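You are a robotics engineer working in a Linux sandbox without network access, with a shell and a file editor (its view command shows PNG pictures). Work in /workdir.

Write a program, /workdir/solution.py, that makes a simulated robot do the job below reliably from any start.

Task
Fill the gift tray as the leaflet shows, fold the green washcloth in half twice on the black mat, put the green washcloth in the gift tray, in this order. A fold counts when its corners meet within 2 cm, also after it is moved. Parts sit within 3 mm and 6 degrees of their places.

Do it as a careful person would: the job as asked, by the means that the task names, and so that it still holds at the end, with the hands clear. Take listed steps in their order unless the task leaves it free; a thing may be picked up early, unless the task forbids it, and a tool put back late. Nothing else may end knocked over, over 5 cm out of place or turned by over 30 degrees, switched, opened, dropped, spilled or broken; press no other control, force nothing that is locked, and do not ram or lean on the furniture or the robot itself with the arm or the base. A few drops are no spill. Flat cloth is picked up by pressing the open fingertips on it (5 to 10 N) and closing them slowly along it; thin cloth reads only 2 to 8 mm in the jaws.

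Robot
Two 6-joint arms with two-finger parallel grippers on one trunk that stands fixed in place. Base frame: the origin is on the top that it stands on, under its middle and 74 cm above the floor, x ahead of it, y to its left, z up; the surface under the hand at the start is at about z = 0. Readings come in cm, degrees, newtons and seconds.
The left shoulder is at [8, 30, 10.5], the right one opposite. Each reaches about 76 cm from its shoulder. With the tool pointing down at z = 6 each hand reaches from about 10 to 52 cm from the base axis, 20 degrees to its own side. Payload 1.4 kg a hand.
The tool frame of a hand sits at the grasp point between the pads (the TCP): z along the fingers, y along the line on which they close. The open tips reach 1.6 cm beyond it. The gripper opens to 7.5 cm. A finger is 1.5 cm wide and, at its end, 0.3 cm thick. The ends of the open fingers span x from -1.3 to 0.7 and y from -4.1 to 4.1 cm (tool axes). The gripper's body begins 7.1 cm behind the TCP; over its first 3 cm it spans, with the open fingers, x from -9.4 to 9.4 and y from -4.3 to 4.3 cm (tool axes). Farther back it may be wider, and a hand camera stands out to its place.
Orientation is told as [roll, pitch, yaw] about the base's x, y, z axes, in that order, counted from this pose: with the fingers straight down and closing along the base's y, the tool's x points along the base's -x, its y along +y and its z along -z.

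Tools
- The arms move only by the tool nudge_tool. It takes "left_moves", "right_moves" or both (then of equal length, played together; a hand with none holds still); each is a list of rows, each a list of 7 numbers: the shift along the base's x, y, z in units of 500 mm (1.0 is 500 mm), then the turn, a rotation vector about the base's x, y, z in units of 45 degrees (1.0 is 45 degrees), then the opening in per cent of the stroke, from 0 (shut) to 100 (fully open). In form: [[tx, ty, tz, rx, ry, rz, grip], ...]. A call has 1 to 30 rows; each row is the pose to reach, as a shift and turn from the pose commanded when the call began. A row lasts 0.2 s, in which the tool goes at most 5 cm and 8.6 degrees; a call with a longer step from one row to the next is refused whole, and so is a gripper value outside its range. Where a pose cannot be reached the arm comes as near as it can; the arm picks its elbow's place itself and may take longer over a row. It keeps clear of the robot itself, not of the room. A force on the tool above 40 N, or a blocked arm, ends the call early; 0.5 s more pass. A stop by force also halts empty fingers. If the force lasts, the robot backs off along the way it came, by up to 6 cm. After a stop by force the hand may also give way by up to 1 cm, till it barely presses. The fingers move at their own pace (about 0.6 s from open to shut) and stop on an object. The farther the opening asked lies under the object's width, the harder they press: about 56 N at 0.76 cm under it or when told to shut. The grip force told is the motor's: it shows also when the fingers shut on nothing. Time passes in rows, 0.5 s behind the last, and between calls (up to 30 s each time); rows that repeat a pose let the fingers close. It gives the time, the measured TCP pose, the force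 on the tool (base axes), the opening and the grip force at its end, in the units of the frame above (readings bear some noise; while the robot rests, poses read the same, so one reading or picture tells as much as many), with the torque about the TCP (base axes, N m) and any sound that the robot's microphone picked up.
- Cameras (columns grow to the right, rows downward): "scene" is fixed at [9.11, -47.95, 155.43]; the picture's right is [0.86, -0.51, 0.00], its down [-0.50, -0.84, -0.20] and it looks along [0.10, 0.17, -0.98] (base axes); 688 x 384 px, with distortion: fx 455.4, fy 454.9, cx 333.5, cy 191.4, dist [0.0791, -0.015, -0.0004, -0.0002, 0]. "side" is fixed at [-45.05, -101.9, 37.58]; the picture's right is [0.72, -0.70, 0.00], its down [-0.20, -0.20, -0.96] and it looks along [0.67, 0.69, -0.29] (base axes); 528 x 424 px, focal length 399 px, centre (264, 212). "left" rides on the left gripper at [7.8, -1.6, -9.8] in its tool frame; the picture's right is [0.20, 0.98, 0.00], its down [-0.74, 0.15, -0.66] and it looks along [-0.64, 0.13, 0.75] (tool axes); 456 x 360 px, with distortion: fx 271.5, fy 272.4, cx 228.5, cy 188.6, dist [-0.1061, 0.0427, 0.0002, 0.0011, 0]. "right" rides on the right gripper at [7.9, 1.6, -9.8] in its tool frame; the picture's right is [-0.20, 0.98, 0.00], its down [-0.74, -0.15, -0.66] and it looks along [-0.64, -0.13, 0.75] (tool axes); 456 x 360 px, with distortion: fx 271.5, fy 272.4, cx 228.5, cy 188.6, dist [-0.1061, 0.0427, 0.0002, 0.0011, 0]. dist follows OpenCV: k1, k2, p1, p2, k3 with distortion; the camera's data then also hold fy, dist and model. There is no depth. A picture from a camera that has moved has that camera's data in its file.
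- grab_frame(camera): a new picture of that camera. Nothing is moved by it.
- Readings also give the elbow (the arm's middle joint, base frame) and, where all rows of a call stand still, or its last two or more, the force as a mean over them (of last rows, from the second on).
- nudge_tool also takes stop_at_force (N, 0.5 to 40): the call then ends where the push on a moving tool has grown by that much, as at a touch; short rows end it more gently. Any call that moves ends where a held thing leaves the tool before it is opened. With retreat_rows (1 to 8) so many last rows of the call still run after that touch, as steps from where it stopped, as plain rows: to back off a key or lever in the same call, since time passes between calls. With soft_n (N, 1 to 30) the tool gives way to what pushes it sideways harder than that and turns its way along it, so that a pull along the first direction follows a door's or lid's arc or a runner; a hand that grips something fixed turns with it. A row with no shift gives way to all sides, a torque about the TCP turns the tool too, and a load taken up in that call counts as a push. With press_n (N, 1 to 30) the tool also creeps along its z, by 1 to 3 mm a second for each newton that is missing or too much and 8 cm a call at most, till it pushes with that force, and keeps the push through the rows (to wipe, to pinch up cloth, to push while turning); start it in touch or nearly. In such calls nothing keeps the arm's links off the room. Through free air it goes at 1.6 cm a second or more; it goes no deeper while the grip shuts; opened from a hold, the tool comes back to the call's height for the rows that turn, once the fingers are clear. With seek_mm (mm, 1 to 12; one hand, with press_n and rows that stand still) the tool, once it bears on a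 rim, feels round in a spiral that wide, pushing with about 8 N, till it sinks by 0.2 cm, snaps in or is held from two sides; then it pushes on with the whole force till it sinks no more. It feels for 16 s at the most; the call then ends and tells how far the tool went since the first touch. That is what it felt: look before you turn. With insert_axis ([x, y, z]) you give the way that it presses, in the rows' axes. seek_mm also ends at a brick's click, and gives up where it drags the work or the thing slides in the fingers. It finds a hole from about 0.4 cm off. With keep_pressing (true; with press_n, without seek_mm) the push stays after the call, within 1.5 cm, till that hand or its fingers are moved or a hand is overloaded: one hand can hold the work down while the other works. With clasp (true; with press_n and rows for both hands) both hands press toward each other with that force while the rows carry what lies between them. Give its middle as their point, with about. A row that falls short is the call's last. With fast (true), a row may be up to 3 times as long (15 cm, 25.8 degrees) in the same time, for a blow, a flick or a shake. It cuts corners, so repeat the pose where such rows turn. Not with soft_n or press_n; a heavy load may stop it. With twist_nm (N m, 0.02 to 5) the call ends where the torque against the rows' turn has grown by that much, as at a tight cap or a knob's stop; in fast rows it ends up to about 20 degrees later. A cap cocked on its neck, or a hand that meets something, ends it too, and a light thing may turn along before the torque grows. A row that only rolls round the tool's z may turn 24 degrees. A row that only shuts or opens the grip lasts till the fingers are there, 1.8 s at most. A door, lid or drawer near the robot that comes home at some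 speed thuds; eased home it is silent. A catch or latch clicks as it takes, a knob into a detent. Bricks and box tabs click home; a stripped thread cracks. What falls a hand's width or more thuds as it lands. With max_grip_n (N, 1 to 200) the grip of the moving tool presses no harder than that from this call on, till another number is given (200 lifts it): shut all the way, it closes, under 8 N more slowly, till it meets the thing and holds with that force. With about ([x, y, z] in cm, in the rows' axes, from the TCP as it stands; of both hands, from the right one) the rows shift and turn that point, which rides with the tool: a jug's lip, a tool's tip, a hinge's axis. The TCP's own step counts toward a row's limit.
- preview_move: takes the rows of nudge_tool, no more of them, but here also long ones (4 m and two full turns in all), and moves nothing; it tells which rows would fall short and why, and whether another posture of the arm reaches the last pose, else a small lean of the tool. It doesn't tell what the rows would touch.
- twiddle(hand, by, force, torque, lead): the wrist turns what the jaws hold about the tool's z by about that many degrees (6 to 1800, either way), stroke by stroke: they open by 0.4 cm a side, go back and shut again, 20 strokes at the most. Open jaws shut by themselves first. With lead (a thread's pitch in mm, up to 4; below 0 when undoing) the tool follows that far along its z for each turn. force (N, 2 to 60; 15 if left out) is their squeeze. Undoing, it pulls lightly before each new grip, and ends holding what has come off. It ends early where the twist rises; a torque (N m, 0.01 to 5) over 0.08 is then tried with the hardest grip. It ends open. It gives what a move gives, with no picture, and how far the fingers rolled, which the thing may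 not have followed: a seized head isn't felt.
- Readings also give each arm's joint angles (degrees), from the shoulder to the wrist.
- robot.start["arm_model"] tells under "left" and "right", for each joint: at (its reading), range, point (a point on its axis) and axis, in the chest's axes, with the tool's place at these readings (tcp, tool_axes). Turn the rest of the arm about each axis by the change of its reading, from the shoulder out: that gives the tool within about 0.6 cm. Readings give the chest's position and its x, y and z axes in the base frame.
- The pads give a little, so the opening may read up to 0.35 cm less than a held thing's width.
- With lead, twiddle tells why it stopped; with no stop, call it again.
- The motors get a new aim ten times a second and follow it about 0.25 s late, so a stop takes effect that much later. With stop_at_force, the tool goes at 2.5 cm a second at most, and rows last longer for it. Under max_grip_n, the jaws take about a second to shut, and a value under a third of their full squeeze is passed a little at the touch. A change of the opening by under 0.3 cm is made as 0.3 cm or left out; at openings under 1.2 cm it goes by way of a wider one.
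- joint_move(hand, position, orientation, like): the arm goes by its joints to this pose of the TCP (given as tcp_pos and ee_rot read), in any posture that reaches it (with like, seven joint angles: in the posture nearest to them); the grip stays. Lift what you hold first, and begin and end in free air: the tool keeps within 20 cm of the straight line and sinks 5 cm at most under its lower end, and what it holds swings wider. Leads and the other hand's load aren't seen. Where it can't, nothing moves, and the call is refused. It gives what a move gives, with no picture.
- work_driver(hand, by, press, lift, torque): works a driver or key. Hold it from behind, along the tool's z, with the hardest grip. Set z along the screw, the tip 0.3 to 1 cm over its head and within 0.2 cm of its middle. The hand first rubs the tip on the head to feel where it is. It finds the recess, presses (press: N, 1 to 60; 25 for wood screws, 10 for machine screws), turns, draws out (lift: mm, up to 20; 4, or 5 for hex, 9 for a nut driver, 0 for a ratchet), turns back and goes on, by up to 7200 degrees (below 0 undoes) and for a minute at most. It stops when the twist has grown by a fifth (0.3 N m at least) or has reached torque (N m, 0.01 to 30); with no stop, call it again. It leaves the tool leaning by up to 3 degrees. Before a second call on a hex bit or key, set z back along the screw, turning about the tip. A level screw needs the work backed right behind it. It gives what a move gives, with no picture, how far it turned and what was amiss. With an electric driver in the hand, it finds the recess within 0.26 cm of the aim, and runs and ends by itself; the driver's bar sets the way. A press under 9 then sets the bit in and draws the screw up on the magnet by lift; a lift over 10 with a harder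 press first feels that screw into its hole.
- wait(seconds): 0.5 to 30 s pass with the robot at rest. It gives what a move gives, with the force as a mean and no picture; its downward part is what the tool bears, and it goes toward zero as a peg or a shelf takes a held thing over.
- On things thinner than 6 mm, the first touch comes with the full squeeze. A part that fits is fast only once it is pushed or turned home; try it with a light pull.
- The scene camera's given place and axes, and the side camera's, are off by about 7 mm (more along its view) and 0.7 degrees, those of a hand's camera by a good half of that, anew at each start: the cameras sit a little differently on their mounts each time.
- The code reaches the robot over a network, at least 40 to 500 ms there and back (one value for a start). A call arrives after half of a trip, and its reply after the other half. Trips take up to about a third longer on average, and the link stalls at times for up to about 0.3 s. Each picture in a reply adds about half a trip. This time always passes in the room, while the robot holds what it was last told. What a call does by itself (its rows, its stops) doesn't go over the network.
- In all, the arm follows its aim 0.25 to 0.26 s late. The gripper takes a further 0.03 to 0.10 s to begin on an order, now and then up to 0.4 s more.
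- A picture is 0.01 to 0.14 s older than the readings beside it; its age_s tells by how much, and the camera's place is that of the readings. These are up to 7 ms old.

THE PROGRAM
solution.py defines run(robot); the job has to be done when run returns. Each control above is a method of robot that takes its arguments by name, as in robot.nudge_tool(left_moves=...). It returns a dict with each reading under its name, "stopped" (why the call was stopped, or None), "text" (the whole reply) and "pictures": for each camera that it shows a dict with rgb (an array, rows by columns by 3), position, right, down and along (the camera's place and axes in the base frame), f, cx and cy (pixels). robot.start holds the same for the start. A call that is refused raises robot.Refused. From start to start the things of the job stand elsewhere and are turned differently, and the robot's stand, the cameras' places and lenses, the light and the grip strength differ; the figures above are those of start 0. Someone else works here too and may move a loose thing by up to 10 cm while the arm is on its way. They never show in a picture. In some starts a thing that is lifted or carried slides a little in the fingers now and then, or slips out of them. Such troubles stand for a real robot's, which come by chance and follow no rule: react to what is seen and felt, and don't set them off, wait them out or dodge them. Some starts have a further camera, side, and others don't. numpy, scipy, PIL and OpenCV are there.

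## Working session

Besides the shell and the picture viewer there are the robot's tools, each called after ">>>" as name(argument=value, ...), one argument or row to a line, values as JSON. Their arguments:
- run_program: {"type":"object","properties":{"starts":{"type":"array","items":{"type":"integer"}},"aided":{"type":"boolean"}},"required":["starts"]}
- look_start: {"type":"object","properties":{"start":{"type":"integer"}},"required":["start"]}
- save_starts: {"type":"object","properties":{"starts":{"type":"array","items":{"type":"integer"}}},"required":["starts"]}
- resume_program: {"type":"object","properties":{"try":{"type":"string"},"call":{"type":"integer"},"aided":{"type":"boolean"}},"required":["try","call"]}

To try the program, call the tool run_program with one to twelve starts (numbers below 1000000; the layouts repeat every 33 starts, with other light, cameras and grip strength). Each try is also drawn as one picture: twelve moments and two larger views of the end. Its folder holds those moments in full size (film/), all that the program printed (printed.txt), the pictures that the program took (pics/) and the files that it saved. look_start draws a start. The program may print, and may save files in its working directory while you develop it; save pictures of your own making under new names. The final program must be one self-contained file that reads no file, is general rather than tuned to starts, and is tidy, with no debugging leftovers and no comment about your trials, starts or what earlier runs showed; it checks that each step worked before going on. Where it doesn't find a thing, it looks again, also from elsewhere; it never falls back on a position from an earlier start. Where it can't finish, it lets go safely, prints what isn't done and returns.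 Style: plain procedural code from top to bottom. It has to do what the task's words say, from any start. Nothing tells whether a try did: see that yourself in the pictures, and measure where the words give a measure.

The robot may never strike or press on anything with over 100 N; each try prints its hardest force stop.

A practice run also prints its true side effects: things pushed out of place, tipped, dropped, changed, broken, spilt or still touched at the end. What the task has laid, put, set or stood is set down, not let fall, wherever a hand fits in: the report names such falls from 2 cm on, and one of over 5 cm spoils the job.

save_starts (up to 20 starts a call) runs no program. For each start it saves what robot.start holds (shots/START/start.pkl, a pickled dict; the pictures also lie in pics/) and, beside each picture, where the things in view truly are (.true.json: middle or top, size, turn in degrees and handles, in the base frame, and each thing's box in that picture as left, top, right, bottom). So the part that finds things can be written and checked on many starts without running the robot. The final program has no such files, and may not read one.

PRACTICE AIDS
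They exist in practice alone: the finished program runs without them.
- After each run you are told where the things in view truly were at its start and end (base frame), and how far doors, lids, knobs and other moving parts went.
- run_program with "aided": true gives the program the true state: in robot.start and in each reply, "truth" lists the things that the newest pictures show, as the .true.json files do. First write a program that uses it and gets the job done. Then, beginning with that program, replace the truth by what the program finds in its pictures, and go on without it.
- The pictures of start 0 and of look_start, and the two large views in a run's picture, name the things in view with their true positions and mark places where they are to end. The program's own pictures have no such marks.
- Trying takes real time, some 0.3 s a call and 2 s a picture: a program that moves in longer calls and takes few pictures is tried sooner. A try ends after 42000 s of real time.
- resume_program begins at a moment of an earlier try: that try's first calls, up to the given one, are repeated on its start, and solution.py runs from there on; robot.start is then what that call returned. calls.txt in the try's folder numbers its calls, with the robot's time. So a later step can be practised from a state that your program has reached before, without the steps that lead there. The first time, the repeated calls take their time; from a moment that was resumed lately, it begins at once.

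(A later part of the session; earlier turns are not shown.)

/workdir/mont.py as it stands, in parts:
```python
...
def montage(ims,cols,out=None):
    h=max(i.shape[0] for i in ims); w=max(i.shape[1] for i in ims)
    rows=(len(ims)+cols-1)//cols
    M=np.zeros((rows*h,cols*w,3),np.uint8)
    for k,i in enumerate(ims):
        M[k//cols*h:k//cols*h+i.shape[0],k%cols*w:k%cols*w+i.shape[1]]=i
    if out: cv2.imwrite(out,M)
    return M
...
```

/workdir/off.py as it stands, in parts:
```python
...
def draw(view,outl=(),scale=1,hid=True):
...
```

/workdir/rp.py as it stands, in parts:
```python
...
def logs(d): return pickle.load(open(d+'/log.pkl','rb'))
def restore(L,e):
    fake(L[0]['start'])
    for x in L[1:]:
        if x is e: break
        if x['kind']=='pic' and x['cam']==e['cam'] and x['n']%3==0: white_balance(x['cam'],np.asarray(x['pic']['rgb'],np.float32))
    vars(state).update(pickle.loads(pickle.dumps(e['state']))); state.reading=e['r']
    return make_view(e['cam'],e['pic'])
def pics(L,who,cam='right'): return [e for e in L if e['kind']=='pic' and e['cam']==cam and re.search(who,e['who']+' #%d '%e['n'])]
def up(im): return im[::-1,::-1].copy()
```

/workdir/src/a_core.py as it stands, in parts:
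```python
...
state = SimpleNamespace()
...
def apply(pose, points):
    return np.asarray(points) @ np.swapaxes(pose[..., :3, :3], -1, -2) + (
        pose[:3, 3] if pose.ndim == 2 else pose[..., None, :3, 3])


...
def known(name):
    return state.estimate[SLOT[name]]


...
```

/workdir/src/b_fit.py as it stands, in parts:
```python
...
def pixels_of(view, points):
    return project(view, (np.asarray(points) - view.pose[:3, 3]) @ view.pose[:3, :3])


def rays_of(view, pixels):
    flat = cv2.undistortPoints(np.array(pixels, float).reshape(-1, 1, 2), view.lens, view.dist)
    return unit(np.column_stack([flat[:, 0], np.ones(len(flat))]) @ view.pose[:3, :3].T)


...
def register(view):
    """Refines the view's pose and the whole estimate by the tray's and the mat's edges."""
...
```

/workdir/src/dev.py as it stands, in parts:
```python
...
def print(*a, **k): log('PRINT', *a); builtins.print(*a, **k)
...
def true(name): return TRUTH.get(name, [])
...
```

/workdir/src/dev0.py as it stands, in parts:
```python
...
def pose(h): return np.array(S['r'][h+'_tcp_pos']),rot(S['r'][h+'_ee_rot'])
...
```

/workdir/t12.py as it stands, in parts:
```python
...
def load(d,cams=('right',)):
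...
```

```bash
cd /workdir && cat src/g_cloth.py; cat src/dev.py src/xlib.py build.sh; cat off.py rp.py t39.py sm.py
```

```text
# ---------------------------------------------------------------- seeing the washcloth
# The cloth's corners are listed near left, near right, far right, far left.

def nearest_hand(point):
    return min(SIDE, key=lambda hand: np.linalg.norm(point - state.base[hand]))


def rest_pose(hand):
    return eased(hand, [tool_pose(state.base[hand] * [1, 1, 0] + [24, 0, 14], 0, 10)])[0]


def at_rest(hand):
    return np.linalg.norm(hand_pose(hand)[:3, 3] - rest_pose(hand)[:3, 3]) < 3


def rest(hands):
    """Lifts these hands out of the way, in front of their shoulders."""
    for hand in hands:
        if not at_rest(hand):
            travel({hand: rest_pose(hand)})


def work_alone(hand):
    rest([other for other in SIDE if other != hand])


def look_down_on(point, hand, turn):
    work_alone(hand)
    offset = (point - state.base[hand]) * [1, 1, 0]
    short = np.interp(np.linalg.norm(offset), [20, 40], [0, 2.5])
    poses = eased(hand, tool_pose(point * [1, 1, 0] - short * unit(offset) + 12 * UP,
                                  heading(hand, point) + turn + np.array([0, 25, -25])))
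    return look_from(hand, poses[np.minimum(clearance(hand, poses, OPEN), 1.5).argmax()])


def footprint(view, grid, layers):
    """Which of these places on the ground are under the cloth, and which are in sight."""
    pixels = [pixels_of(view, grid + height * UP) for height in (0.05, PILE_HEIGHT[layers] + 0.05)]
    green = np.min([sample(paint(view, 'cloth'), where) for where in pixels], 0) > 0.5
    seen = np.all([in_sight(view, where) for where in pixels], 0)
    _, labels, stats, _ = cv2.connectedComponentsWithStats(
        cv2.morphologyEx((green & seen).astype(np.uint8), cv2.MORPH_OPEN, np.ones((3, 3))))
    return (labels > 0) & (stats[labels, cv2.CC_STAT_AREA] > 150), seen


def outermost(view, grid, outward, layers):
    """The cloth's outermost point among these places, and whether it is in plain sight."""
    cloth, seen = footprint(view, grid, layers)
    if not cloth.any():
        return None, False
    reach = np.where(cloth, grid @ outward, -np.inf)
    point = grid[reach > reach.max() - 0.1].mean(0) + 0.05 * outward
    inside = reach.max() < (grid @ outward).max() - 0.5
    return point, inside and seen[np.linalg.norm(grid - point, axis=-1) < 0.7].all()


def corner_near(view, guess, outward, layers, reach):
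    count = int(20 * reach) + 1
    corner, sure = outermost(view, nearby(guess, reach, count).reshape(count, count, 3), outward, layers)
    return corner, sure and abs(corner - guess).max() < reach - 0.5


def find_corner(guess, outward, layers, hand):
    for turn in (0, 30, -30, 0, 30):
        view = look_down_on(guess, hand, turn)
        corner, sure = corner_near(view, guess, outward, layers, 8)
        if view.registered and sure:
            return corner
        if corner is None:
            guess = guess - 6 * outward
        elif view.registered:
            guess = corner
    raise GiveUp('a corner of the washcloth is not to be seen')


def see_cloth(guesses, layers):
    """Looks down on each corner of the cloth and returns them; a bad fold shows as a long side."""
    found = np.zeros((4, 3))
    for hand in sorted(SIDE, key=at_rest):
        for k, outward in enumerate(diagonals_of(guesses)):
            if nearest_hand(guesses[k]) == hand:
                found[k] = from_mat(find_corner(guesses[k], outward, layers, hand))
    log('SEEN', layers, (found + TRUE_MAT())[:, :2].ravel(), sides_of(found), cloth_truth())
    sides = sides_of(found)
    if (sides > 1.06 * PILE_SIDES[layers]).any() or (sides < PILE_SIDES[layers] - 4.5).any():
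        raise GiveUp(f'the washcloth does not lie square: its sides are {sides.round(1)} cm')
    return on_mat(found)


def axes_of(corners):
    """The cloth's directions away from the robot and to its left."""
    ahead, left = CORNER_SIGNS[:, :2].T @ corners * [1, 1, 0]
    ahead = unit(unit(ahead) + np.cross(unit(left), UP))
    return ahead, np.cross(UP, ahead)


def diagonals_of(corners):
    return unit(CORNER_SIGNS[:, :2] @ np.array(axes_of(corners)))


def sides_of(corners):
    """The lengths of the near, right, far and left side."""
    return np.linalg.norm(corners - np.roll(corners, -1, 0), axis=1)


# ---------------------------------------------------------------- handling the washcloth

def turned(direction, angle):
    return Rotation.from_rotvec(UP * angle, degrees=True).apply(direction)


def tips_pose(point, inward, side, lean, tilt=0.0):
    """The hand with its tips on the point, closing along inward and facing to one side of it.

    The tilt lifts the inner finger.
    """
    yaw = np.degrees(np.arctan2(inward[1], inward[0])) + 90 * side
    turn = Rotation.from_rotvec(np.cross(inward, UP) * tilt, degrees=True).as_matrix() @ tool_pose(point, yaw, lean)[..., :3, :3]
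    return make_pose(point - TIP * turn[..., 2], turn)


def tips_of(hand):
    return apply(hand_pose(hand), [0, 0, TIP])


def pinch_pose(pinch, gap, height=0.0):
    """The hand at this gap, with the inner finger on the cloth and the outer one on the mat."""
    style, gap = pinch.style, max(gap, 0.8)
    tilt = min(np.arcsin(min(style.pile / gap, 1)), np.radians(style.tilt))
    rise = max(gap / 2 * np.sin(tilt), 0.6 * style.pile - gap / 2 * np.sin(tilt))
    back = gap / 2 * np.cos(tilt) - style.lead * (pinch.opening - gap)
    return tips_pose(pinch.inner - back * pinch.inward + (height + rise) * UP,
                     pinch.inward, pinch.side, pinch.lean, np.degrees(tilt))


def margin_at(edge, inward, style):
    """How far beside the cloth the outer finger can stand without hooking the mat's edge."""
    margins = np.arange(0.45, style.margin + 0.01, 0.05)
    fits = (abs(from_mat(edge - margins[:, None] * inward)) < MAT_SIZE / 2 - 0.45)[:, :2].all(1)
    return margins[fits].max(initial=margins[0])


def landing(pinch):
    """Where the tips go, and their direction there, to lay the source corner on the target."""
    offset, inward = pinch.inner - pinch.source, pinch.inward
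    if pinch.folds:
        way = unit(pinch.target - pinch.source)
        offset, inward = offset - 2 * (offset @ way) * way, 2 * (inward @ way) * way - inward
    else:
        offset, inward = turned(offset, pinch.turn), turned(inward, pinch.turn)
    return pinch.target + offset + pinch.shift, inward


def plan_pinch(hand, layers, edge, inward, attempt, **aims):
    """How the hand best stands to pinch the cloth at this point of its edge and to lay it down.

    It reaches further in after a miss, and where the outstretched arm gives way more.
    """
    style, leans = PINCHES[layers], np.arange(-12, 43, 3)
    extra = 0.2 * attempt + np.interp(np.linalg.norm(edge - state.base[hand]), [45, 62], [0, 0.7])

    def best_lean(*poses):
        poses = np.array(poses)
        room = clearance(hand, poses.reshape(-1, 4, 4), style.depth + 1).reshape(len(poses), -1).min(0)
        costs = (((leans - style.lean) / 15) ** 2 + 10 * np.maximum(0.8 - room, 0)
                 + 100 * ~reachable(hand, poses).all(0))
        return leans[costs.argmin()], costs.min()

    options = []
    for side, skew in product((1, -1), (0, 10, -10, 20, -20, 30, -30)):
        way, depth = turned(inward, skew), min(style.depth + extra + abs(skew) / 35, OPEN - style.margin)
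        pinch = SimpleNamespace(layers=layers, style=style, edge=edge, inward=way, inner=edge + depth * way,
                                opening=depth + margin_at(edge, way, style), side=side, lean=leans, **aims)
        tips, direction = landing(pinch)
        pinch.lean, first = best_lean(pinch_pose(pinch, pinch.opening + 0.8), pinch_pose(pinch, 0, 1))
        pinch.last_lean, last = best_lean(*(tips_pose(tips + UP * lift, direction, side, leans) for lift in (0, 2)))
        options.append((first + last + (skew / 10) ** 2, pinch))
    cost, pinch = min(options, key=lambda option: option[0])
    if cost > 100:
        raise GiveUp('the washcloth is out of reach')
    return pinch


def hover(pinches):
    """Brings the open hands just over their edges and measures those anew.

    Returns the pictures, or None if an edge is not where it was seen.
    """
    for hand, pinch in pinches.items():
        if np.linalg.norm(pinch.edge - state.base[hand]) > 55:
            look_down_on(pinch.edge, hand, 0)
    state.opening.update({hand: pinch.opening for hand, pinch in pinches.items()})
    travel({hand: eased(hand, [pinch_pose(pinch, pinch.opening, 3)])[0] for hand, pinch in pinches.items()})
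    views = {hand: look(hand) for hand in pinches}
    along, across = np.meshgrid(np.linspace(-4, 4, 81), np.linspace(-0.5, 0.5, 11))
    for hand, pinch in pinches.items():
        register(views[hand])
        strip = pinch.edge + along[..., None] * pinch.inward + across[..., None] * np.cross(UP, pinch.inward)
        edge, sure = outermost(views[hand], strip, -pinch.inward, pinch.layers)
        off = np.inf if edge is None else (edge - pinch.edge) @ pinch.inward
        log('hover', hand, 'lean', pinch.lean, pinch.last_lean, sure, 'off %.2f open %.2f' % (off, pinch.opening), 'reg %.2f %d' % (views[hand].fit.share, views[hand].fit.count))
        if abs(off) > 1.5:
            return None
        edge = pinch.edge + sure * off * pinch.inward
        pinch.inner = edge + (finger_gap(hand) - margin_at(edge, pinch.inward, pinch.style)) * pinch.inward
    return views


def close_on(pinches, views):
    """Presses the open fingertips on the cloth and sweeps the outer finger to the inner one."""
    goals = {hand: aim(views[hand], pinch_pose(pinch, pinch.opening, 1.0)) for hand, pinch in pinches.items()}
    follow({hand: [goal] for hand, goal in goals.items()})
    settle(goals, 0.2)
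    force = max(pinch.style.force for pinch in pinches.values())
    press_down(pinches, force, 5, max_grip_n=200)
    log('touch', *[tips_of(hand) - pinch_pose(pinch, pinch.opening)[:3] @ [0, 0, TIP, 1] for hand, pinch in pinches.items()])
    state.opening.update({hand: 0.0 for hand in pinches})
    for _ in range(4):
        count, rows = max(int((max(map(finger_gap, pinches)) - 1.6) / 0.35), 0), {}
        for hand, pinch in pinches.items():
            gaps = np.linspace(finger_gap(hand), min(finger_gap(hand), 1.6), count + 1)
            poses = np.array([pinch_pose(pinch, gap) for gap in [*gaps, gaps[-1]]])
            rows[hand] = rows_for(poses[0], poses[1:], np.r_[gaps[1:], 0])
        if not nudge(rows, press_n=force, insert_axis=DOWN):
            break
    log('pinched', *[(tips_of(hand) - pinch.inner, finger_gap(hand)) for hand, pinch in pinches.items()])


def spread_out(hand, inward, style):
    """Lets go with the inner finger standing, so that the outer one smooths the edge flat."""
    gaps = np.linspace(1.3, style.depth + 1, 9)
    state.opening[hand] = gaps[-1]
    nudge({hand: rows_for(np.eye(4), make_pose(-(gaps[:, None] - 0.8) / 2 * inward, np.eye(3)), gaps)})
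    log('opened', dev_look(hand))
    follow({hand: eased(hand, [shifted(hand_pose(hand), 7 * UP)])}, step=2)


def take_cloth(pinches):
    """Pinches the cloth with these hands; if one gets no good hold, all let go again."""
    views = hover(pinches)
    if views is None:
        return False
    close_on(pinches, views)
    if all(pinch.style.gap < finger_gap(hand) < 2 for hand, pinch in pinches.items()):
        return True
    for hand, pinch in pinches.items():
        spread_out(hand, pinch.inward, pinch.style)
    return False


def carry(paths, step=3.5):
    """Takes the pinched cloth along these paths; returns whether every hand still holds it."""
    for _ in range(4):
        stopped = follow(paths, step)
        if min(finger_gap(hand) for hand in paths) < 0.12:
            return False
        if not stopped:
            break
        done = min(np.linalg.norm(path[:, :3, 3] - hand_pose(hand)[:3, 3], axis=1).argmin()
                   for hand, path in paths.items())
        paths = {hand: path[min(done + 1, len(path) - 1):] for hand, path in paths.items()}
    return True


def lift_off(hands):
    """Opens the fingers a little and draws them up out of the cloth."""
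    lifts, gaps = np.array([0.1, 0.2, 0.3, 1, 2.5, 4.5, 7]), np.array([1.4, 2.2, 3, 3, 3, 3, 3])
    state.opening.update({hand: gaps[-1] for hand in hands})
    paths = {hand: eased(hand, shifted(hand_pose(hand), lifts[:, None] * UP)) for hand in hands}
    if nudge({hand: rows_for(hand_pose(hand), path, gaps) for hand, path in paths.items()}):
        follow({hand: path[-1:] for hand, path in paths.items()})


def arc_of(hand, pinch, first):
    """The way from the pinch over the cloth to the landing."""
    shares = np.linspace(0, 1, 17)[1:, None]
    last = tips_pose(*landing(pinch), pinch.side, pinch.last_lean)
    lifts = pinch.height * np.minimum(2.5 * np.minimum(shares, 1 - shares), 1)
    return eased(hand, shifted(between(first, last, len(shares)), lifts * UP))


def fold_over(pinches):
    """Lays the pinched edge on the opposite one, which is measured again on the way.

    If the cloth slips out of a hand, it is laid back and False is returned.
    """
    firsts = {hand: tips_pose(tips_of(hand), pinch.inward, pinch.side, pinch.lean) for hand, pinch in pinches.items()}
    if not carry({hand: arc_of(hand, pinch, firsts[hand])[:11] for hand, pinch in pinches.items()}):
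        follow({hand: eased(hand, [shifted(first, 6 * UP), shifted(first, 0.5 * UP)])
                for hand, first in firsts.items()})
        lift_off(list(pinches))
        return False
    arcs = {}
    for hand, pinch in pinches.items():
        view = look(hand)
        if register(view):
            corner, sure = corner_near(view, pinch.target, pinch.outward, pinch.layers, 2.5)
            log('target', hand, sure, corner is not None and corner - pinch.target)
            if sure:
                pinch.target = corner
        arcs[hand] = aim(view, arc_of(hand, pinch, firsts[hand])[11:])
    carry(arcs)
    settle({hand: arc[-1] for hand, arc in arcs.items()}, 0.25)
    log('landed', *[(hand_pose(hand)[:3, 3] - arc[-1, :3, 3], finger_gap(hand)) for hand, arc in arcs.items()])
    lift_off(list(pinches))
    return True


def first_fold(corners):
    """Folds the far half onto the near half with both hands; returns the new outline."""
    for attempt in range(PINCH_ATTEMPTS):
        ahead, left = axes_of(corners)
        pinches = {hand: plan_pinch(hand, 1, corners[far] - 1.3 * SIDE[hand] * left, -ahead, attempt,
                                    folds=True, height=8, source=corners[far], target=corners[near],
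                                    outward=diagonals_of(corners)[near],
                                    shift=-1.4 * ahead - inset * left + 1.0 * UP)
                   for hand, near, far, inset in (('left', 0, 3, 0.7), ('right', 1, 2, 0.0))}
        if take_cloth(pinches) and fold_over(pinches):
            return see_cloth((corners + corners[[0, 1, 1, 0]]) / 2, 2)
        corners = see_cloth(corners, 1)
    raise GiveUp('the washcloth cannot be pinched')


def second_fold(corners):
    """Folds the left half onto the right half with the left hand; returns the new outline."""
    for attempt in range(PINCH_ATTEMPTS):
        ahead, left = axes_of(corners)
        work_alone('left')
        pinches = {'left': plan_pinch('left', 2, corners[0] + 6.1 * ahead, -left, attempt,
                                      folds=True, height=9, source=corners[0], target=corners[1],
                                      outward=diagonals_of(corners)[1], shift=-1.7 * left + 1.7 * UP)}
        if take_cloth(pinches) and fold_over(pinches):
            return see_cloth((corners + corners[[1, 1, 2, 2]]) / 2, 4)
        corners = see_cloth(corners, 2)
    raise GiveUp('the folded washcloth cannot be pinched')


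def lay_in_bay(hand, pinch):
    """Lifts the pinched edge high over the tray's wall and draws it down onto the bay's floor.

    Returns False if the cloth slips out as it is lifted.
    """
    first, (last, inward), height = tips_of(hand), landing(pinch), pinch.height
    across = np.cross(pinch.inward, UP) * ((last - first) @ np.cross(pinch.inward, UP))
    steps = [(first + 0.15 * across, height / 2 + 1, pinch.inward, pinch.style.tilt),
             (first + 0.5 * across - pinch.inward, height, pinch.inward, 20),
             (first + across - 5 * pinch.inward, height, inward, 15),
             (last + 8 * pinch.inward, height, inward, 15),
             (last + 4 * pinch.inward, 0.7 * height + 0.5, inward, 12),
             (last + 1.5 * pinch.inward, 3.2, inward, 8), (last, last[2], inward, 5)]
    path = eased(hand, [tips_pose(point * [1, 1, 0] + level * UP, way, pinch.side, pinch.last_lean, tilt)
                        for point, level, way, tilt in steps])
    lifted = carry({hand: path[:4]}, step=2)
    if lifted and carry({hand: path[4:]}, step=2):
        press_down([hand], 4, 2)
    log('laid', tips_of(hand) - last, finger_gap(hand), dev_look(hand))
    spread_out(hand, inward, pinch.style)
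    return lifted


def put_in_tray(corners):
    """Takes the folded cloth by its loose corners and lays it in the bay.

    Hanging from that corner it twists, so the hand turns the other way.
    """
    goals = on_tray(BAY_CENTRE + CORNER_SIGNS * 6.7)
    for attempt in range(PINCH_ATTEMPTS):
        ahead, left = axes_of(corners)
        hand = 'right' if np.linalg.norm(corners[1] - state.base['right']) < 35 else 'left'
        work_alone(hand)
        pinch = plan_pinch(hand, 4, corners[1] + 2.4 * ahead, left, attempt,
                           folds=False, height=9, source=corners[1], target=goals[1],
                           turn=tray_yaw() - np.degrees(np.arctan2(ahead[1], ahead[0])) - TWIST,
                           shift=0.8 * ahead - 0.3 * left + 1.3 * UP)
        if take_cloth({hand: pinch}) and lay_in_bay(hand, pinch):
            if to_box(see_cloth(goals, 4), *bay_box()).max() > 1.0:
                raise GiveUp("the washcloth hangs over the bay's wall")
            return
        corners = see_cloth(corners, 4)
    raise GiveUp('the folded washcloth cannot be pinched')
# ======================= development wrapper (not part of the final program)
import os, pickle, builtins, traceback, time as _time
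np.set_printoptions(precision=2, suppress=True, linewidth=220)
_out = open('out.txt', 'w')
def cloth_truth():
    t = true('green washcloth')
    if not t: return ''
    c = np.array(t[0]['own_corners']); d = np.linalg.norm(c[:, None, :2] - c[:, :2], axis=2)
    return 'TRUE %s f1 %.1f %.1f all %.1f' % (c.tolist(), d[0, 3], d[1, 2], d.max())
def log(*a): builtins.print(*a, file=_out, flush=True)
def print(*a, **k): log('PRINT', *a); builtins.print(*a, **k)
START = int(os.getcwd().split('start')[-1].split('_')[0]) if 'start' in os.getcwd() else 0
LOG = []; TRUTH = {}; TAG = ['']
def true(name): return TRUTH.get(name, [])
def snapshot(): return {k: pickle.loads(pickle.dumps(v)) for k, v in vars(state).items() if k not in ('robot', 'greys', 'reading', 'views')}
class Spy:
    def __init__(s, robot):
        s.robot = robot; s.start = robot.start; s.n = 0; s.last = s.lean(robot.start); s.see(robot.start)
        LOG.append(dict(kind='start', start={k: v for k, v in robot.start.items()}))
    def lean(s, r): return {k: v for k, v in r.items() if k not in ('pictures', 'truth', 'text', 'arm_model')}
    def see(s, r):
        if r.get('truth'):
            for n in {t['name'] for t in r['truth']}: TRUTH[n] = [t for t in r['truth'] if t['name'] == n]
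    def __getattr__(s, name):
        if name == 'Refused': return s.robot.Refused
        def call(**k):
            t = _time.time(); r = getattr(s.robot, name)(**k); s.n += 1; s.see(r)
            if name == 'grab_frame':
                import inspect
                who = '<'.join(f.function for f in inspect.stack(0)[1:5] if f.function not in ('look', 'call'))
                LOG.append(dict(kind='pic', n=s.n, cam=k['camera'], tag=TAG[0], who=who, pic=r['pictures'][k['camera']], truth=r.get('truth'), r=s.last, state=snapshot()))
                log(f"#{s.n} pic {k['camera']} {who}")
            elif name != 'preview_move':
                s.last = s.lean(r); hs = [h for h in SIDE if h + '_moves' in k] or list(SIDE)
                extra = r["text"].split("chest axes")[-1].split("]]", 1)[-1].replace("\n", " ").strip()[:260]
                n = len(k.get(hs[0] + '_moves', []))
                LOG.append(dict(kind='move', n=s.n, args=k, r=s.last, extra=extra))
                log(f"#{s.n} t={r['time_s']} {n}r {_time.time()-t:.0f}s", {a: b for a, b in k.items() if 'moves' not in a} or '', *[f"| {h[0]} {r[h+'_tcp_pos']} {r[h+'_ee_rot']} F{r[h+'_force']} g{r[h+'_finger_gap']}" for h in hs], r['stopped'] or '', extra)
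            return r
        return call
def run(robot):
    try: MAIN(Spy(robot))
    except Exception: log(traceback.format_exc()); builtins.print('EXC', traceback.format_exc()[-300:])
    finally: pickle.dump(LOG, open('log.pkl', 'wb'))
def TRUE_MAT(): return np.array([29.8, 1.5 + 30 * (START % 33 in (13, 19, 24)), 0])
def dev_look(hand): look(hand); return ''
def dev_setup(robot):
    start_up(robot)
    for h in SIDE: register_fingers(make_view(h, robot.start['pictures'][h]))
    global DY
    DY = dy = 30 if START % 33 in (13, 19, 24) else 0
    state.estimate[SLOT['tray']] = [28.8, -32 + dy, 0]; state.estimate[SLOT['mat']] = [29.8, 1.5 + dy, 0]
    u = unit(np.array([17, 0, 26.5])); state.leaflet = make_pose(np.array([55.7, -25 + dy, 13.3]), np.column_stack([np.cross([0, 1, 0], u), [0, 1, 0], u]))
    for t in true('votive glass') + sum([true(c + ' votive candle') for c in ('blue', 'purple', 'cream', 'pink')], []):
        state.parts.append(SimpleNamespace(foot=np.r_[t['centre'][:2], 0], radius=t['size'][0] / 2, height=t['size'][2], wick=0))
    return dy
def mine(P): return apply(flat_pose(known('mat')) @ np.linalg.inv(flat_pose([29.8, 1.5 + DY, 0])), P)
def dev_calibrate():
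    for k, (l, r) in enumerate([(((22, 17, 13), -30, 5), ((24, -16, 13), 30, 5)), (((38, 19, 12), -70, 10), ((36, -18, 13), 70, 15)), (((40, 15, 11), 0, 15), ((38, -12, 12), 10, 20))]):
        if DY: l, r = [(((26, 45, 13), 20, 5), ((22, 5, 13), 60, 10)), (((38, 45, 12), -40, 10), ((34, 0, 13), 70, 20)), (((38, 24, 11), 20, 15), ((24, 16, 12), 70, 25))][k]
        travel({'left': tool_pose(*l), 'right': tool_pose(*r)}, OPEN)
        for h in SIDE: register(look(h), sweep=45 if k == 0 else 0)
def cloth(tag, cams=('scene',)):
    TAG[0] = tag
    for c in cams: look(c)
    t = true('green washcloth')[0]; c = np.array(t['own_corners']); TAG[0] = ''
    d = np.linalg.norm(c[:, None] - c, axis=2)
    log('CLOTH', tag, c.tolist(), 'top', t['top_z'], 'open', t.get('lies_open'), 'f1 %.1f %.1f all %.1f' % (d[0, 3], d[1, 2], d.max()), 'outline', np.array(t['corners'])[:, :2].tolist())
    return mine(c)
#!/bin/bash
# build.sh            -> final program;  build.sh dev [exp.py] -> with logging wrapper
cd /workdir
if [ -z "$1" ]; then cat src/[a-w]_*.py | grep -v '^ *log(' | grep -v 'view.fit = fit' > solution.py
else (cat src/[a-w]_*.py; echo; echo "MAIN = globals().get('run')"; cat src/dev.py; [ -n "$2" ] && cat src/xlib.py src/$2) > solution.py; fi
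python3 -m py_compile solution.py && echo built $(wc -l < solution.py) lines
# offline helpers: loads the sources into one namespace
import glob,pickle,sys,time
from mont import montage,lab,start
for f in sorted(glob.glob('/workdir/src/[a-z]_*.py')): exec(compile(open(f).read(),f,'exec'))
np.set_printoptions(precision=2,suppress=True,linewidth=200)
def fake(st): start_up(SimpleNamespace(start=st))
def draw(view,outl=(),scale=1,hid=True):
    im=np.clip(view.rgb[...,::-1],0,255).astype(np.uint8).copy()
    if hid:
        c,_=cv2.findContours(view.hidden,cv2.RETR_LIST,cv2.CHAIN_APPROX_NONE); cv2.drawContours(im,c,-1,(255,0,255),1)
    im=cv2.resize(im,None,fx=scale,fy=scale,interpolation=cv2.INTER_CUBIC)
    for P in outl:
        for a in (pixels_of(view,P)+.5)*scale-.5:
            if abs(a).max()<5000: cv2.circle(im,(int(a[0]*16),int(a[1]*16)),14,(0,255,255),-1,cv2.LINE_AA,4)
    return im
def fixtures(view):
    T,M=flat_pose(known('tray')),flat_pose(known('mat'))
    return [placed(T,tray_outline(apply(np.linalg.inv(T),view.pose[:3,3])))[:,0],placed(M,box_edge(MAT_SIZE,apply(np.linalg.inv(M),view.pose[:3,3]),BRIGHTER))[:,0]]
from off import *
import re
def logs(d): return pickle.load(open(d+'/log.pkl','rb'))
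def restore(L,e):
    fake(L[0]['start'])
    for x in L[1:]:
        if x is e: break
        if x['kind']=='pic' and x['cam']==e['cam'] and x['n']%3==0: white_balance(x['cam'],np.asarray(x['pic']['rgb'],np.float32))
    vars(state).update(pickle.loads(pickle.dumps(e['state']))); state.reading=e['r']
    return make_view(e['cam'],e['pic'])
def pics(L,who,cam='right'): return [e for e in L if e['kind']=='pic' and e['cam']==cam and re.search(who,e['who']+' #%d '%e['n'])]
def up(im): return im[::-1,::-1].copy()
from rp import *
ims=[]
for s,name in((23,'pink'),(26,'glass')):
    L=logs(f'runs/015_start{s}'); C=[]
    for e in pics(L,'.'):
        T=[t for t in e['truth'] if name in t['name'] and t['tilt']>45]
        if not T: continue
        v=restore(L,e); register(v); c=np.array(T[0]['centre']); p=pixels_of(v,c); d=np.linalg.norm(c-v.pose[:3,3])
        if 40<p[0]<416 and 40<p[1]<320 and in_sight(v,p[None,None])[0,0]: C.append((d,e['n'],v,p))
    for d,n,v,p in sorted(C,key=lambda c:c[0])[:5]:
        h=5.5*272/d; M=np.array([[150/h,0,150-p[0]*150/h],[0,150/h,150-p[1]*150/h]])
        ims.append(lab(up(cv2.warpAffine(np.clip(v.rgb[...,::-1],0,255).astype(np.uint8),M,(300,300),flags=cv2.INTER_CUBIC)),'%d #%d d%.0f'%(s,n,d)))
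montage(ims,5,'v/a.png')
# sm.py RUN [c|p]: summary of cloth / parts
import sys,re,glob,numpy as np
np.set_printoptions(precision=1,suppress=True,linewidth=200)
f=lambda a:' '.join('%.1f'%x for x in np.ravel(a))
for d in sorted(glob.glob('runs/%s_*'%sys.argv[1]),key=lambda d:int(d.split('start')[1].split('_')[0])):
    o=[]; nb=0
    for l in open(d+'/out.txt'):
        if 'c' in sys.argv[2]:
            if l.startswith('VARIANT'): o.append(l[8:].strip())
            if l.startswith('pinched'): o.append('g'+'/'.join(re.findall(r'\]\), ([\d.]+)\)',l)))
            if l.startswith('SEEN') and l[5] in'24' and 'TRUE' in l:
                c=np.array(eval(l.split('TRUE')[1].split('f1')[0]))
                if l[5]=='2': o.append('F1(%s|%s)'%(f((c[3]-c[0])[:2]),f((c[2]-c[1])[:2])))
                else: o.append('[%s|%s|%s]=%s'%(*[f((c[k]-c[1])[:2]) for k in(0,2,3)],l.split('all')[1].strip()))
            if l.startswith('WIPE'): o.append('\n      '+l.strip())
        if 'p' in sys.argv[2]:
            if l.startswith('took'): o.append(l.split()[1][:2]+('' if 'True' in l else '-'))
            if l.startswith('bring'): nb+=1
            if l.startswith('lowered'): o.append('%d:%s'%(nb,l.split()[-1])); nb=0
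            if l.startswith('sought'): o.append('S'+l.split()[-1])
        if l.startswith('PRINT') or 'Error' in l: o.append(l.strip())
        if 'force on the tool passed' in l or 'blocked' in l: o.append('STOP'+l.split()[0])
    print(d.split('start')[1],*o)
```

```bash
cd /workdir && cp -r src src_bak_ctx7 && cat t15.py t40.py; python3 - <<'E'
import json,glob
t=json.load(open('shots/29/pics/'+sorted(__import__('os').listdir('shots/29/pics'))[0])) if False else None
import os
print(os.listdir('shots/29'), os.listdir('shots/29/pics'))
for f in glob.glob('shots/29/pics/*scene*.true.json'):
    for t in json.load(open(f)) if isinstance(json.load(open(f)),list) else json.load(open(f)).get('things',[]): print(t)
E
```

```text
from off import *
L=pickle.load(open('layouts.pkl','rb'))
def setup(s):
    fake(start(s)); dy=30*(s%33 in(13,19,24)); state.estimate[SLOT['tray']]=[28.8,-32+dy,0]; state.estimate[SLOT['mat']]=[29.8,1.5+dy,0]
    state.leaflet=flat_pose([47.6,-25+dy,0])@small_pose([0,0,0,0,-LEAFLET_SLOPE,0])
    state.parts=[SimpleNamespace(kind=k,foot=np.array([x,y,0.]),axis=UP,loose=True,blur=0) for k,x,y in L[s]]
if __name__=='__main__':
  for s in range(33):
    setup(s); o=[]; t=time.time()
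    try:
      for kinds in (['glass']*4,list(CANDLES)):
        for r,kind in enumerate(kinds):
          for _ in range(6):
            p=next_to_move(kind); g,c=best_grasp(p); room=room_at(g[None],p,('tray',)*in_tray(p.foot))[0]; forget(p); held=moved(p,np.linalg.inv(g)); lean=np.degrees(np.arccos(-held.axis[2]))
            spot=RECESSES[r]*[1,1,0]+UP*SEAT_HEIGHT[kind]; rm=room_at(holding_poses(held,on_tray(spot),np.array([0,10,-10,20,-20])),held,('tray',))
            tag=f"{p.kind[:2]}{lean:.0f}"+(f"!{room:.1f}" if room<1.2 else '')
            if p.kind!=kind or lean>18 or rm.max()<.1:
                def _sd(held,spot,rim,yaw):
                    state.parts.append(SimpleNamespace(**{**vars(p),'foot':on_tray(spot)})); return room_at(holding_poses(held,on_tray(spot),np.array([yaw])),state.parts[-1],('tray',))[0]
                park.__globals__["set_down"]=_sd; o.append(tag+('B' if p.kind!=kind else 'P' if lean>18 else 'R')+str(park(held) or '')); continue
            o.append(tag+('' if rm[0]>.4 else '[%.1f/%.1f]'%(rm[0],rm.max()))); p.foot=on_tray(spot); p.loose=False; state.parts.append(p); break
    except GiveUp as e: o.append(str(e))
    print(s,*o,'%.0fs'%(time.time()-t))
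from t15 import *
import off
for s,k in((12,'purple'),(29,'glass'),(28,'glass'),(32,'glass')):
    setup(s); p=max([p for p in state.parts if p.kind==k],key=lambda p:p.foot[0]); state.parts=[p]
    for size in ([32,44,16],[32,43,16],[32,42,16],[32,44,3],[32,42,3]):
        off.LEAFLET_SIZE[:]=size
        yaws,leans=(g.ravel() for g in np.meshgrid(np.arange(-100,101,10),np.arange(-11,54,4)))
        P=tool_pose(p.foot+UP*GRIP_HEIGHT[p.kind],heading('right',p.foot)+yaws,leans); r=room_at(P,p)
        print(s,p.foot,size,'%.2f'%r.max(),yaws[r.argmax()],leans[r.argmax()],(r>.5).sum())
['start.pkl', 'pics'] ['000_scene.png', '000_left.json', '000_left.png', '000_side.true.json', '000_scene.json', '000_scene.true.json', '000_right.true.json', '000_right.png', '000_left.true.json', '000_side.json', '000_right.json', '000_side.png']
{'name': 'votive glass', 'centre': [37.6, -60.3, 1.8], 'size': [5.0, 5.0, 3.6], 'yaw': 96.0, 'tilt': 0, 'foot_top_z': [0.0, 3.6], 'box': [195, 191, 213, 211]}
{'name': 'pink votive candle', 'centre': [40.0, -52.7, 3.4], 'size': [4.2, 4.2, 6.7], 'yaw': 1.0, 'tilt': 0, 'foot_top_z': [0.0, 6.7], 'box': [208, 210, 226, 229]}
{'name': 'votive glass', 'centre': [19.3, -59.5, 1.8], 'size': [5.0, 5.0, 3.6], 'yaw': -60.0, 'tilt': 0, 'foot_top_z': [0.0, 3.6], 'box': [235, 149, 253, 167]}
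{'name': 'cream votive candle', 'centre': [27.9, -56.9, 3.4], 'size': [4.2, 4.2, 6.7], 'yaw': 72.0, 'tilt': 0, 'foot_top_z': [0.0, 6.7], 'box': [224, 172, 241, 191]}
{'name': 'votive glass', 'centre': [27.1, -70.3, 1.8], 'size': [5.0, 5.0, 3.6], 'yaw': -16.0, 'tilt': 0, 'foot_top_z': [0.0, 3.6], 'box': [192, 149, 211, 167]}
{'name': 'purple votive candle', 'centre': [54.5, -62.4, 3.4], 'size': [4.2, 4.2, 6.7], 'yaw': -153.0, 'tilt': 0, 'foot_top_z': [0.0, 6.7], 'box': [149, 231, 169, 249]}
{'name': 'votive glass', 'centre': [57.0, -51.4, 1.8], 'size': [5.0, 5.0, 3.6], 'yaw': -6.0, 'tilt': 0, 'foot_top_z': [0.0, 3.6], 'box': [172, 260, 191, 272]}
{'name': 'blue votive candle', 'centre': [10.2, -55.3, 3.4], 'size': [4.2, 4.2, 6.7], 'yaw': -36.0, 'tilt': 0, 'foot_top_z': [0.0, 6.7], 'box': [265, 132, 280, 152]}
{'name': 'green washcloth', 'centre': [29.9, 1.4, 0.6], 'corners': [[14.9, 15.6, 0.6], [15.6, -12.5, 0.6], [44.0, -12.3, 0.6], [43.3, 15.8, 0.6]], 'top_z': 0.7, 'own_corners': [[14.9, 15.6, 0.6], [15.6, -12.5, 0.6], [44.0, -12.3, 0.6], [43.3, 15.8, 0.6]], 'lies_open': 1.0, 'box': [319, 234, 457, 372]}
{'name': 'black mat', 'top': [29.8, 1.5, 0.3], 'size': [32.0, 31.0], 'yaw': -90.0}
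{'name': 'gift tray', 'top': [28.8, -28.4, 0.6], 'size': [20.0, 23.2], 'yaw': -90.0}
{'name': 'probe thermometer', 'centre': [9.4, -80.0, 0.9], 'size': [24.3, 2.7, 1.7], 'yaw': 0.0, 'tilt': 0, 'foot_top_z': [0.0, 1.7], 'box': [191, 79, 240, 131]}
{'name': 'jar lid', 'centre': [12.2, -88.8, 8.4], 'size': [7.4, 7.4, 1.4], 'yaw': -150.0, 'tilt': 0, 'foot_top_z': [7.7, 9.1], 'box': [170, 73, 195, 95]}
{'name': 'candle jar', 'centre': [12.2, -88.8, 4.5], 'size': [7.2, 7.2, 8.6], 'yaw': -150.0, 'tilt': 0, 'foot_top_z': [0.2, 8.8], 'box': [175, 83, 198, 105]}
{'name': 'gift tray', 'centre': [28.8, -32.0, 1.4], 'size': [28.4, 24.4, 2.8], 'yaw': -90.0, 'tilt': 0, 'foot_top_z': [0.0, 2.8], 'box': [232, 173, 357, 292]}
{'name': 'copper tray', 'centre': [9.5, -89.5, 0.7], 'size': [13.7, 19.2, 1.4], 'yaw': -88.0, 'tilt': 0, 'foot_top_z': [0.0, 1.4], 'box': [159, 60, 225, 108]}
```

```bash
cd /workdir && python3 t40.py; python3 - <<'E'
import json,glob
for s in (29,0,12):
  for f in glob.glob(f'shots/{s}/pics/*.true.json'):
    for t in json.load(open(f)):
        if 'leaf' in t['name']: print(s,f,t)
E
grep -n "leaflet" runs/015_start29/out.txt | head; tail -5 runs/015_start29/out.txt | cut -c1-300
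```

```text
12 [ 57.1 -51.    0. ] [32, 44, 16] 0.33 60 53 0
12 [ 57.1 -51.    0. ] [32, 43, 16] 0.83 60 53 1
12 [ 57.1 -51.    0. ] [32, 42, 16] 1.04 60 53 1
12 [ 57.1 -51.    0. ] [32, 44, 3] 0.33 60 53 0
12 [ 57.1 -51.    0. ] [32, 42, 3] 1.33 60 53 4
29 [ 57.  -51.4   0. ] [32, 44, 16] 0.16 60 53 0
29 [ 57.  -51.4   0. ] [32, 43, 16] 0.18 60 53 0
29 [ 57.  -51.4   0. ] [32, 42, 16] 0.22 60 53 0
29 [ 57.  -51.4   0. ] [32, 44, 3] 0.37 60 53 0
29 [ 57.  -51.4   0. ] [32, 42, 3] 0.87 60 53 1
28 [ 50.9 -51.4   0. ] [32, 44, 16] 0.78 70 45 11
28 [ 50.9 -51.4   0. ] [32, 43, 16] 1.28 70 45 26
28 [ 50.9 -51.4   0. ] [32, 42, 16] 1.78 70 45 31
28 [ 50.9 -51.4   0. ] [32, 44, 3] 0.86 70 37 12
28 [ 50.9 -51.4   0. ] [32, 42, 3] 1.81 70 41 43
32 [ 57.6 -52.9   0. ] [32, 44, 16] 0.50 60 53 1
32 [ 57.6 -52.9   0. ] [32, 43, 16] 1.00 60 53 18
32 [ 57.6 -52.9   0. ] [32, 42, 16] 1.50 60 53 25
32 [ 57.6 -52.9   0. ] [32, 44, 3] 0.57 60 53 1
32 [ 57.6 -52.9   0. ] [32, 42, 3] 1.53 60 53 29
#70 pic right shows_at<set_down<seat
placed glass (array([-0.07,  0.01,  0.08]), array([ 1.49, -0.02]), 0.91)
PRINT Not done: fill the gift tray, fold the washcloth, fold it again, put it in the tray (there is no room to take the glass).
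#71 t=137.8 1r 49s  | l [39.5, 29.69, 11.32] [-0.2, 1.9, 0.1] F[-0.2, -0.1, 0.0] g7.51  
#72 t=140.3 9r 5s  | r [18.82, -64.18, 12.42] [-4.7, 1.4, 3.4] F[0.4, 2.0, -0.5] g7.48  Traceback (most recent call last):
  File "<stdin>", line 5, in <module>
TypeError: string indices must be integers, not 'str'
```

View /workdir/shots/29/pics/000_side.png

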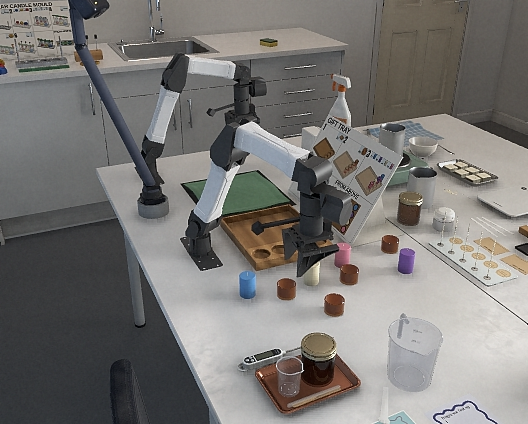

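```bash
cd /workdir && cat > t42.py <<'E'
from rp import *
ims=[]
for s in (29,28,32):
    L=logs(f'runs/015_start{s}'); C=[]
    for e in pics(L,'.'):
        v=restore(L,e)
        if state.leaflet is None: continue
        c=np.array([57,-47,5.]); p=pixels_of(v,c); d=np.linalg.norm(c-v.pose[:3,3])
        if 40<p[0]<416 and 40<p[1]<320 and v.pose[1,3]<-44: C.append((d,e['n'],v,e))
    for d,n,v,e in sorted(C,key=lambda c:c[0])[:2]:
        v=restore(L,e); register(v)
        sheet=apply(state.leaflet,np.concatenate([np.linspace([0,y,0],[31.5,y,0],30) for y in(-21,21)]))
        ims.append(lab(up(draw(v,[sheet],1.3)),'%d #%d d%.0f'%(s,n,d)))
    print(s,state.leaflet[:3,3],known('tray'))
    print([t for t in L[0]['start']['truth'] if 'leaf' in t['name']], [t for e in pics(L,'.')[:3] for t in e['truth'] if 'leaf' in t['name']][:1])
montage(ims,3,'v/a.png')
E
python3 t42.py
```

```text
29 [ 47.36 -24.16   0.  ] [ 27.74 -31.3    0.  ]
[] [{'name': 'leaflet', 'centre': [56.7, -25.0, 13.3], 'size': [42.0, 19.3, 26.5], 'yaw': -90.0, 'tilt': 0, 'foot_top_z': [0.0, 26.5]}]
28 [ 47.98 -23.18   0.  ] [ 28.99 -31.98   0.  ]
[] [{'name': 'leaflet', 'centre': [56.5, -23.6, 13.3], 'size': [42.0, 19.3, 26.5], 'yaw': -90.0, 'tilt': 0, 'foot_top_z': [0.0, 26.5]}]
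32 [ 49.04 -25.17   0.  ] [ 29.33 -32.15  -0.01]
[] [{'name': 'leaflet', 'centre': [56.7, -25.0, 13.3], 'size': [42.0, 19.3, 26.5], 'yaw': -90.0, 'tilt': 0, 'foot_top_z': [0.0, 26.5]}]
```

View /workdir/v/a.png

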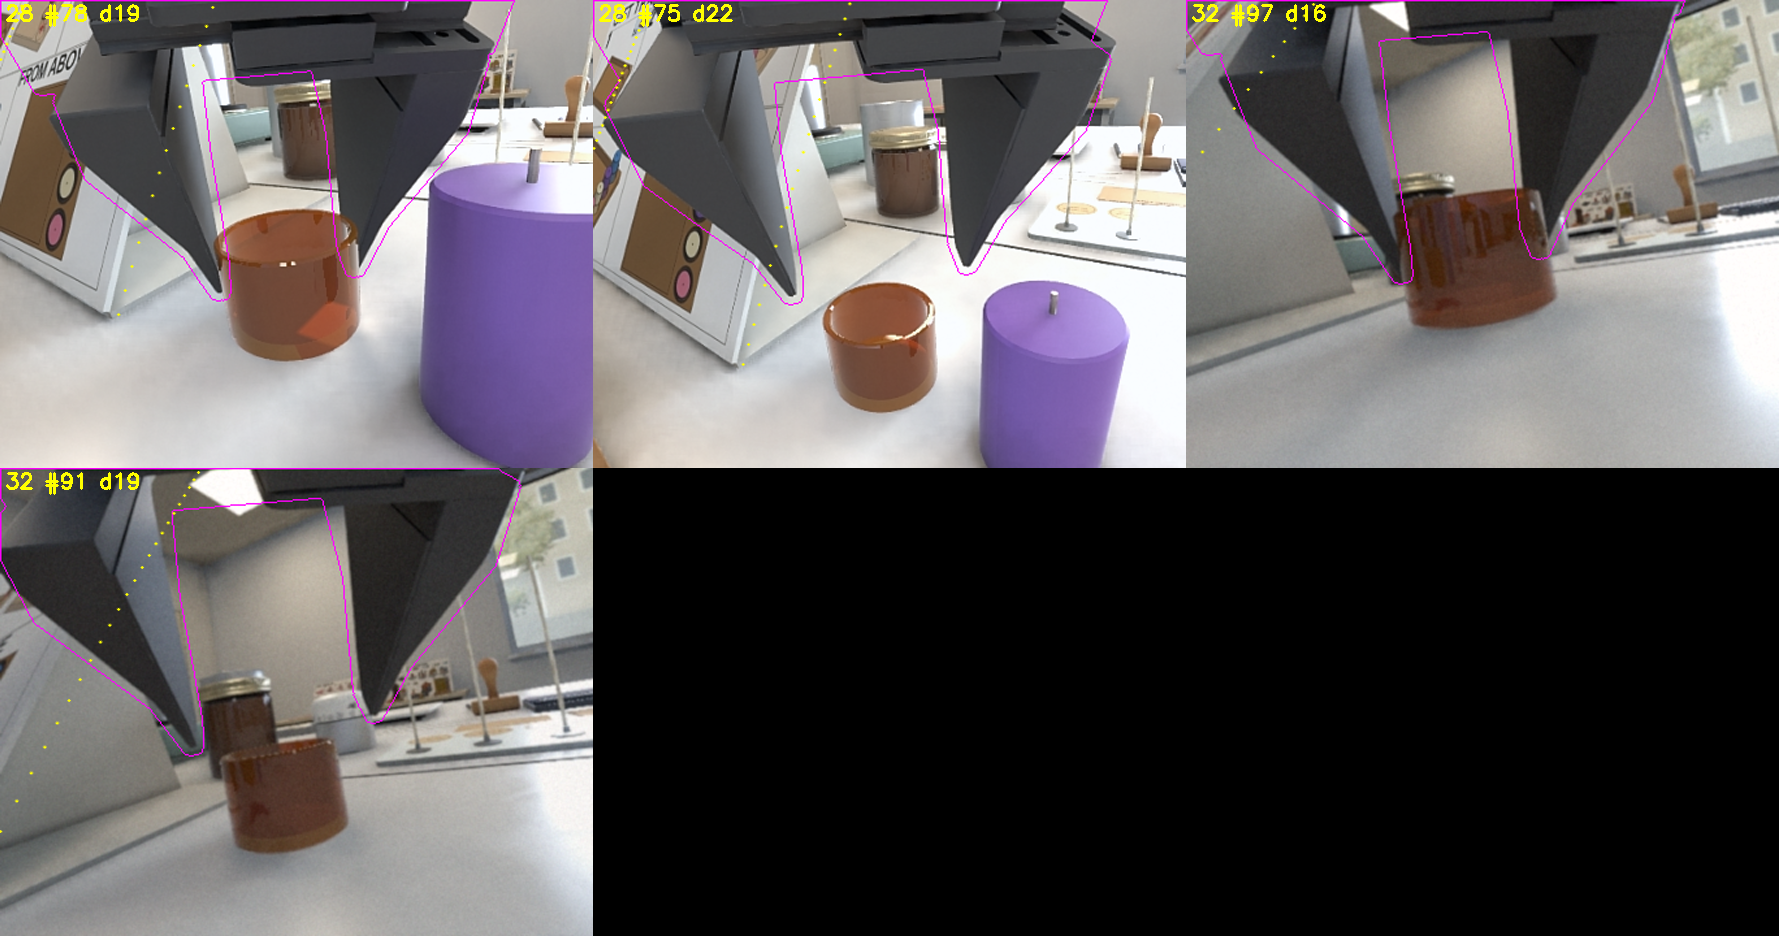

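```bash
cd /workdir && cat > t43.py <<'E'
from rp import *
for s,n,pts in ((28,75,[(845-593,226),(918-593,235),(735-593,365)]),(28,78,[(248,187),(110,317)]),(32,91,[(178,319),(140,338),(210,328)])):
    L=logs(f'runs/015_start{s}'); e=pics(L,'#%d '%n)[0]; v=restore(L,e); register(v)
    for p in pts:
        r=rays_of(v,[[455-p[0]/1.3,359-p[1]/1.3]])[0]; o=v.pose[:3,3]
        print(s,n,p,o+r*(0.4-o[2])/r[2]-state.leaflet[:3,3])
E
python3 t43.py
```

```text
28 75 (252, 226) [ 17.2  -12.91   0.4 ]
28 75 (325, 235) [ 18.15 -20.93   0.4 ]
28 75 (142, 365) [ -0.68 -21.23   0.4 ]
28 78 (248, 187) [ 17.42 -12.74   0.4 ]
28 78 (110, 317) [ -0.76 -21.6    0.4 ]
32 91 (178, 319) [ 17.84 -11.6    0.4 ]
32 91 (140, 338) [ 12.13 -13.87   0.4 ]
32 91 (210, 328) [ 14.47 -18.53   0.4 ]
```

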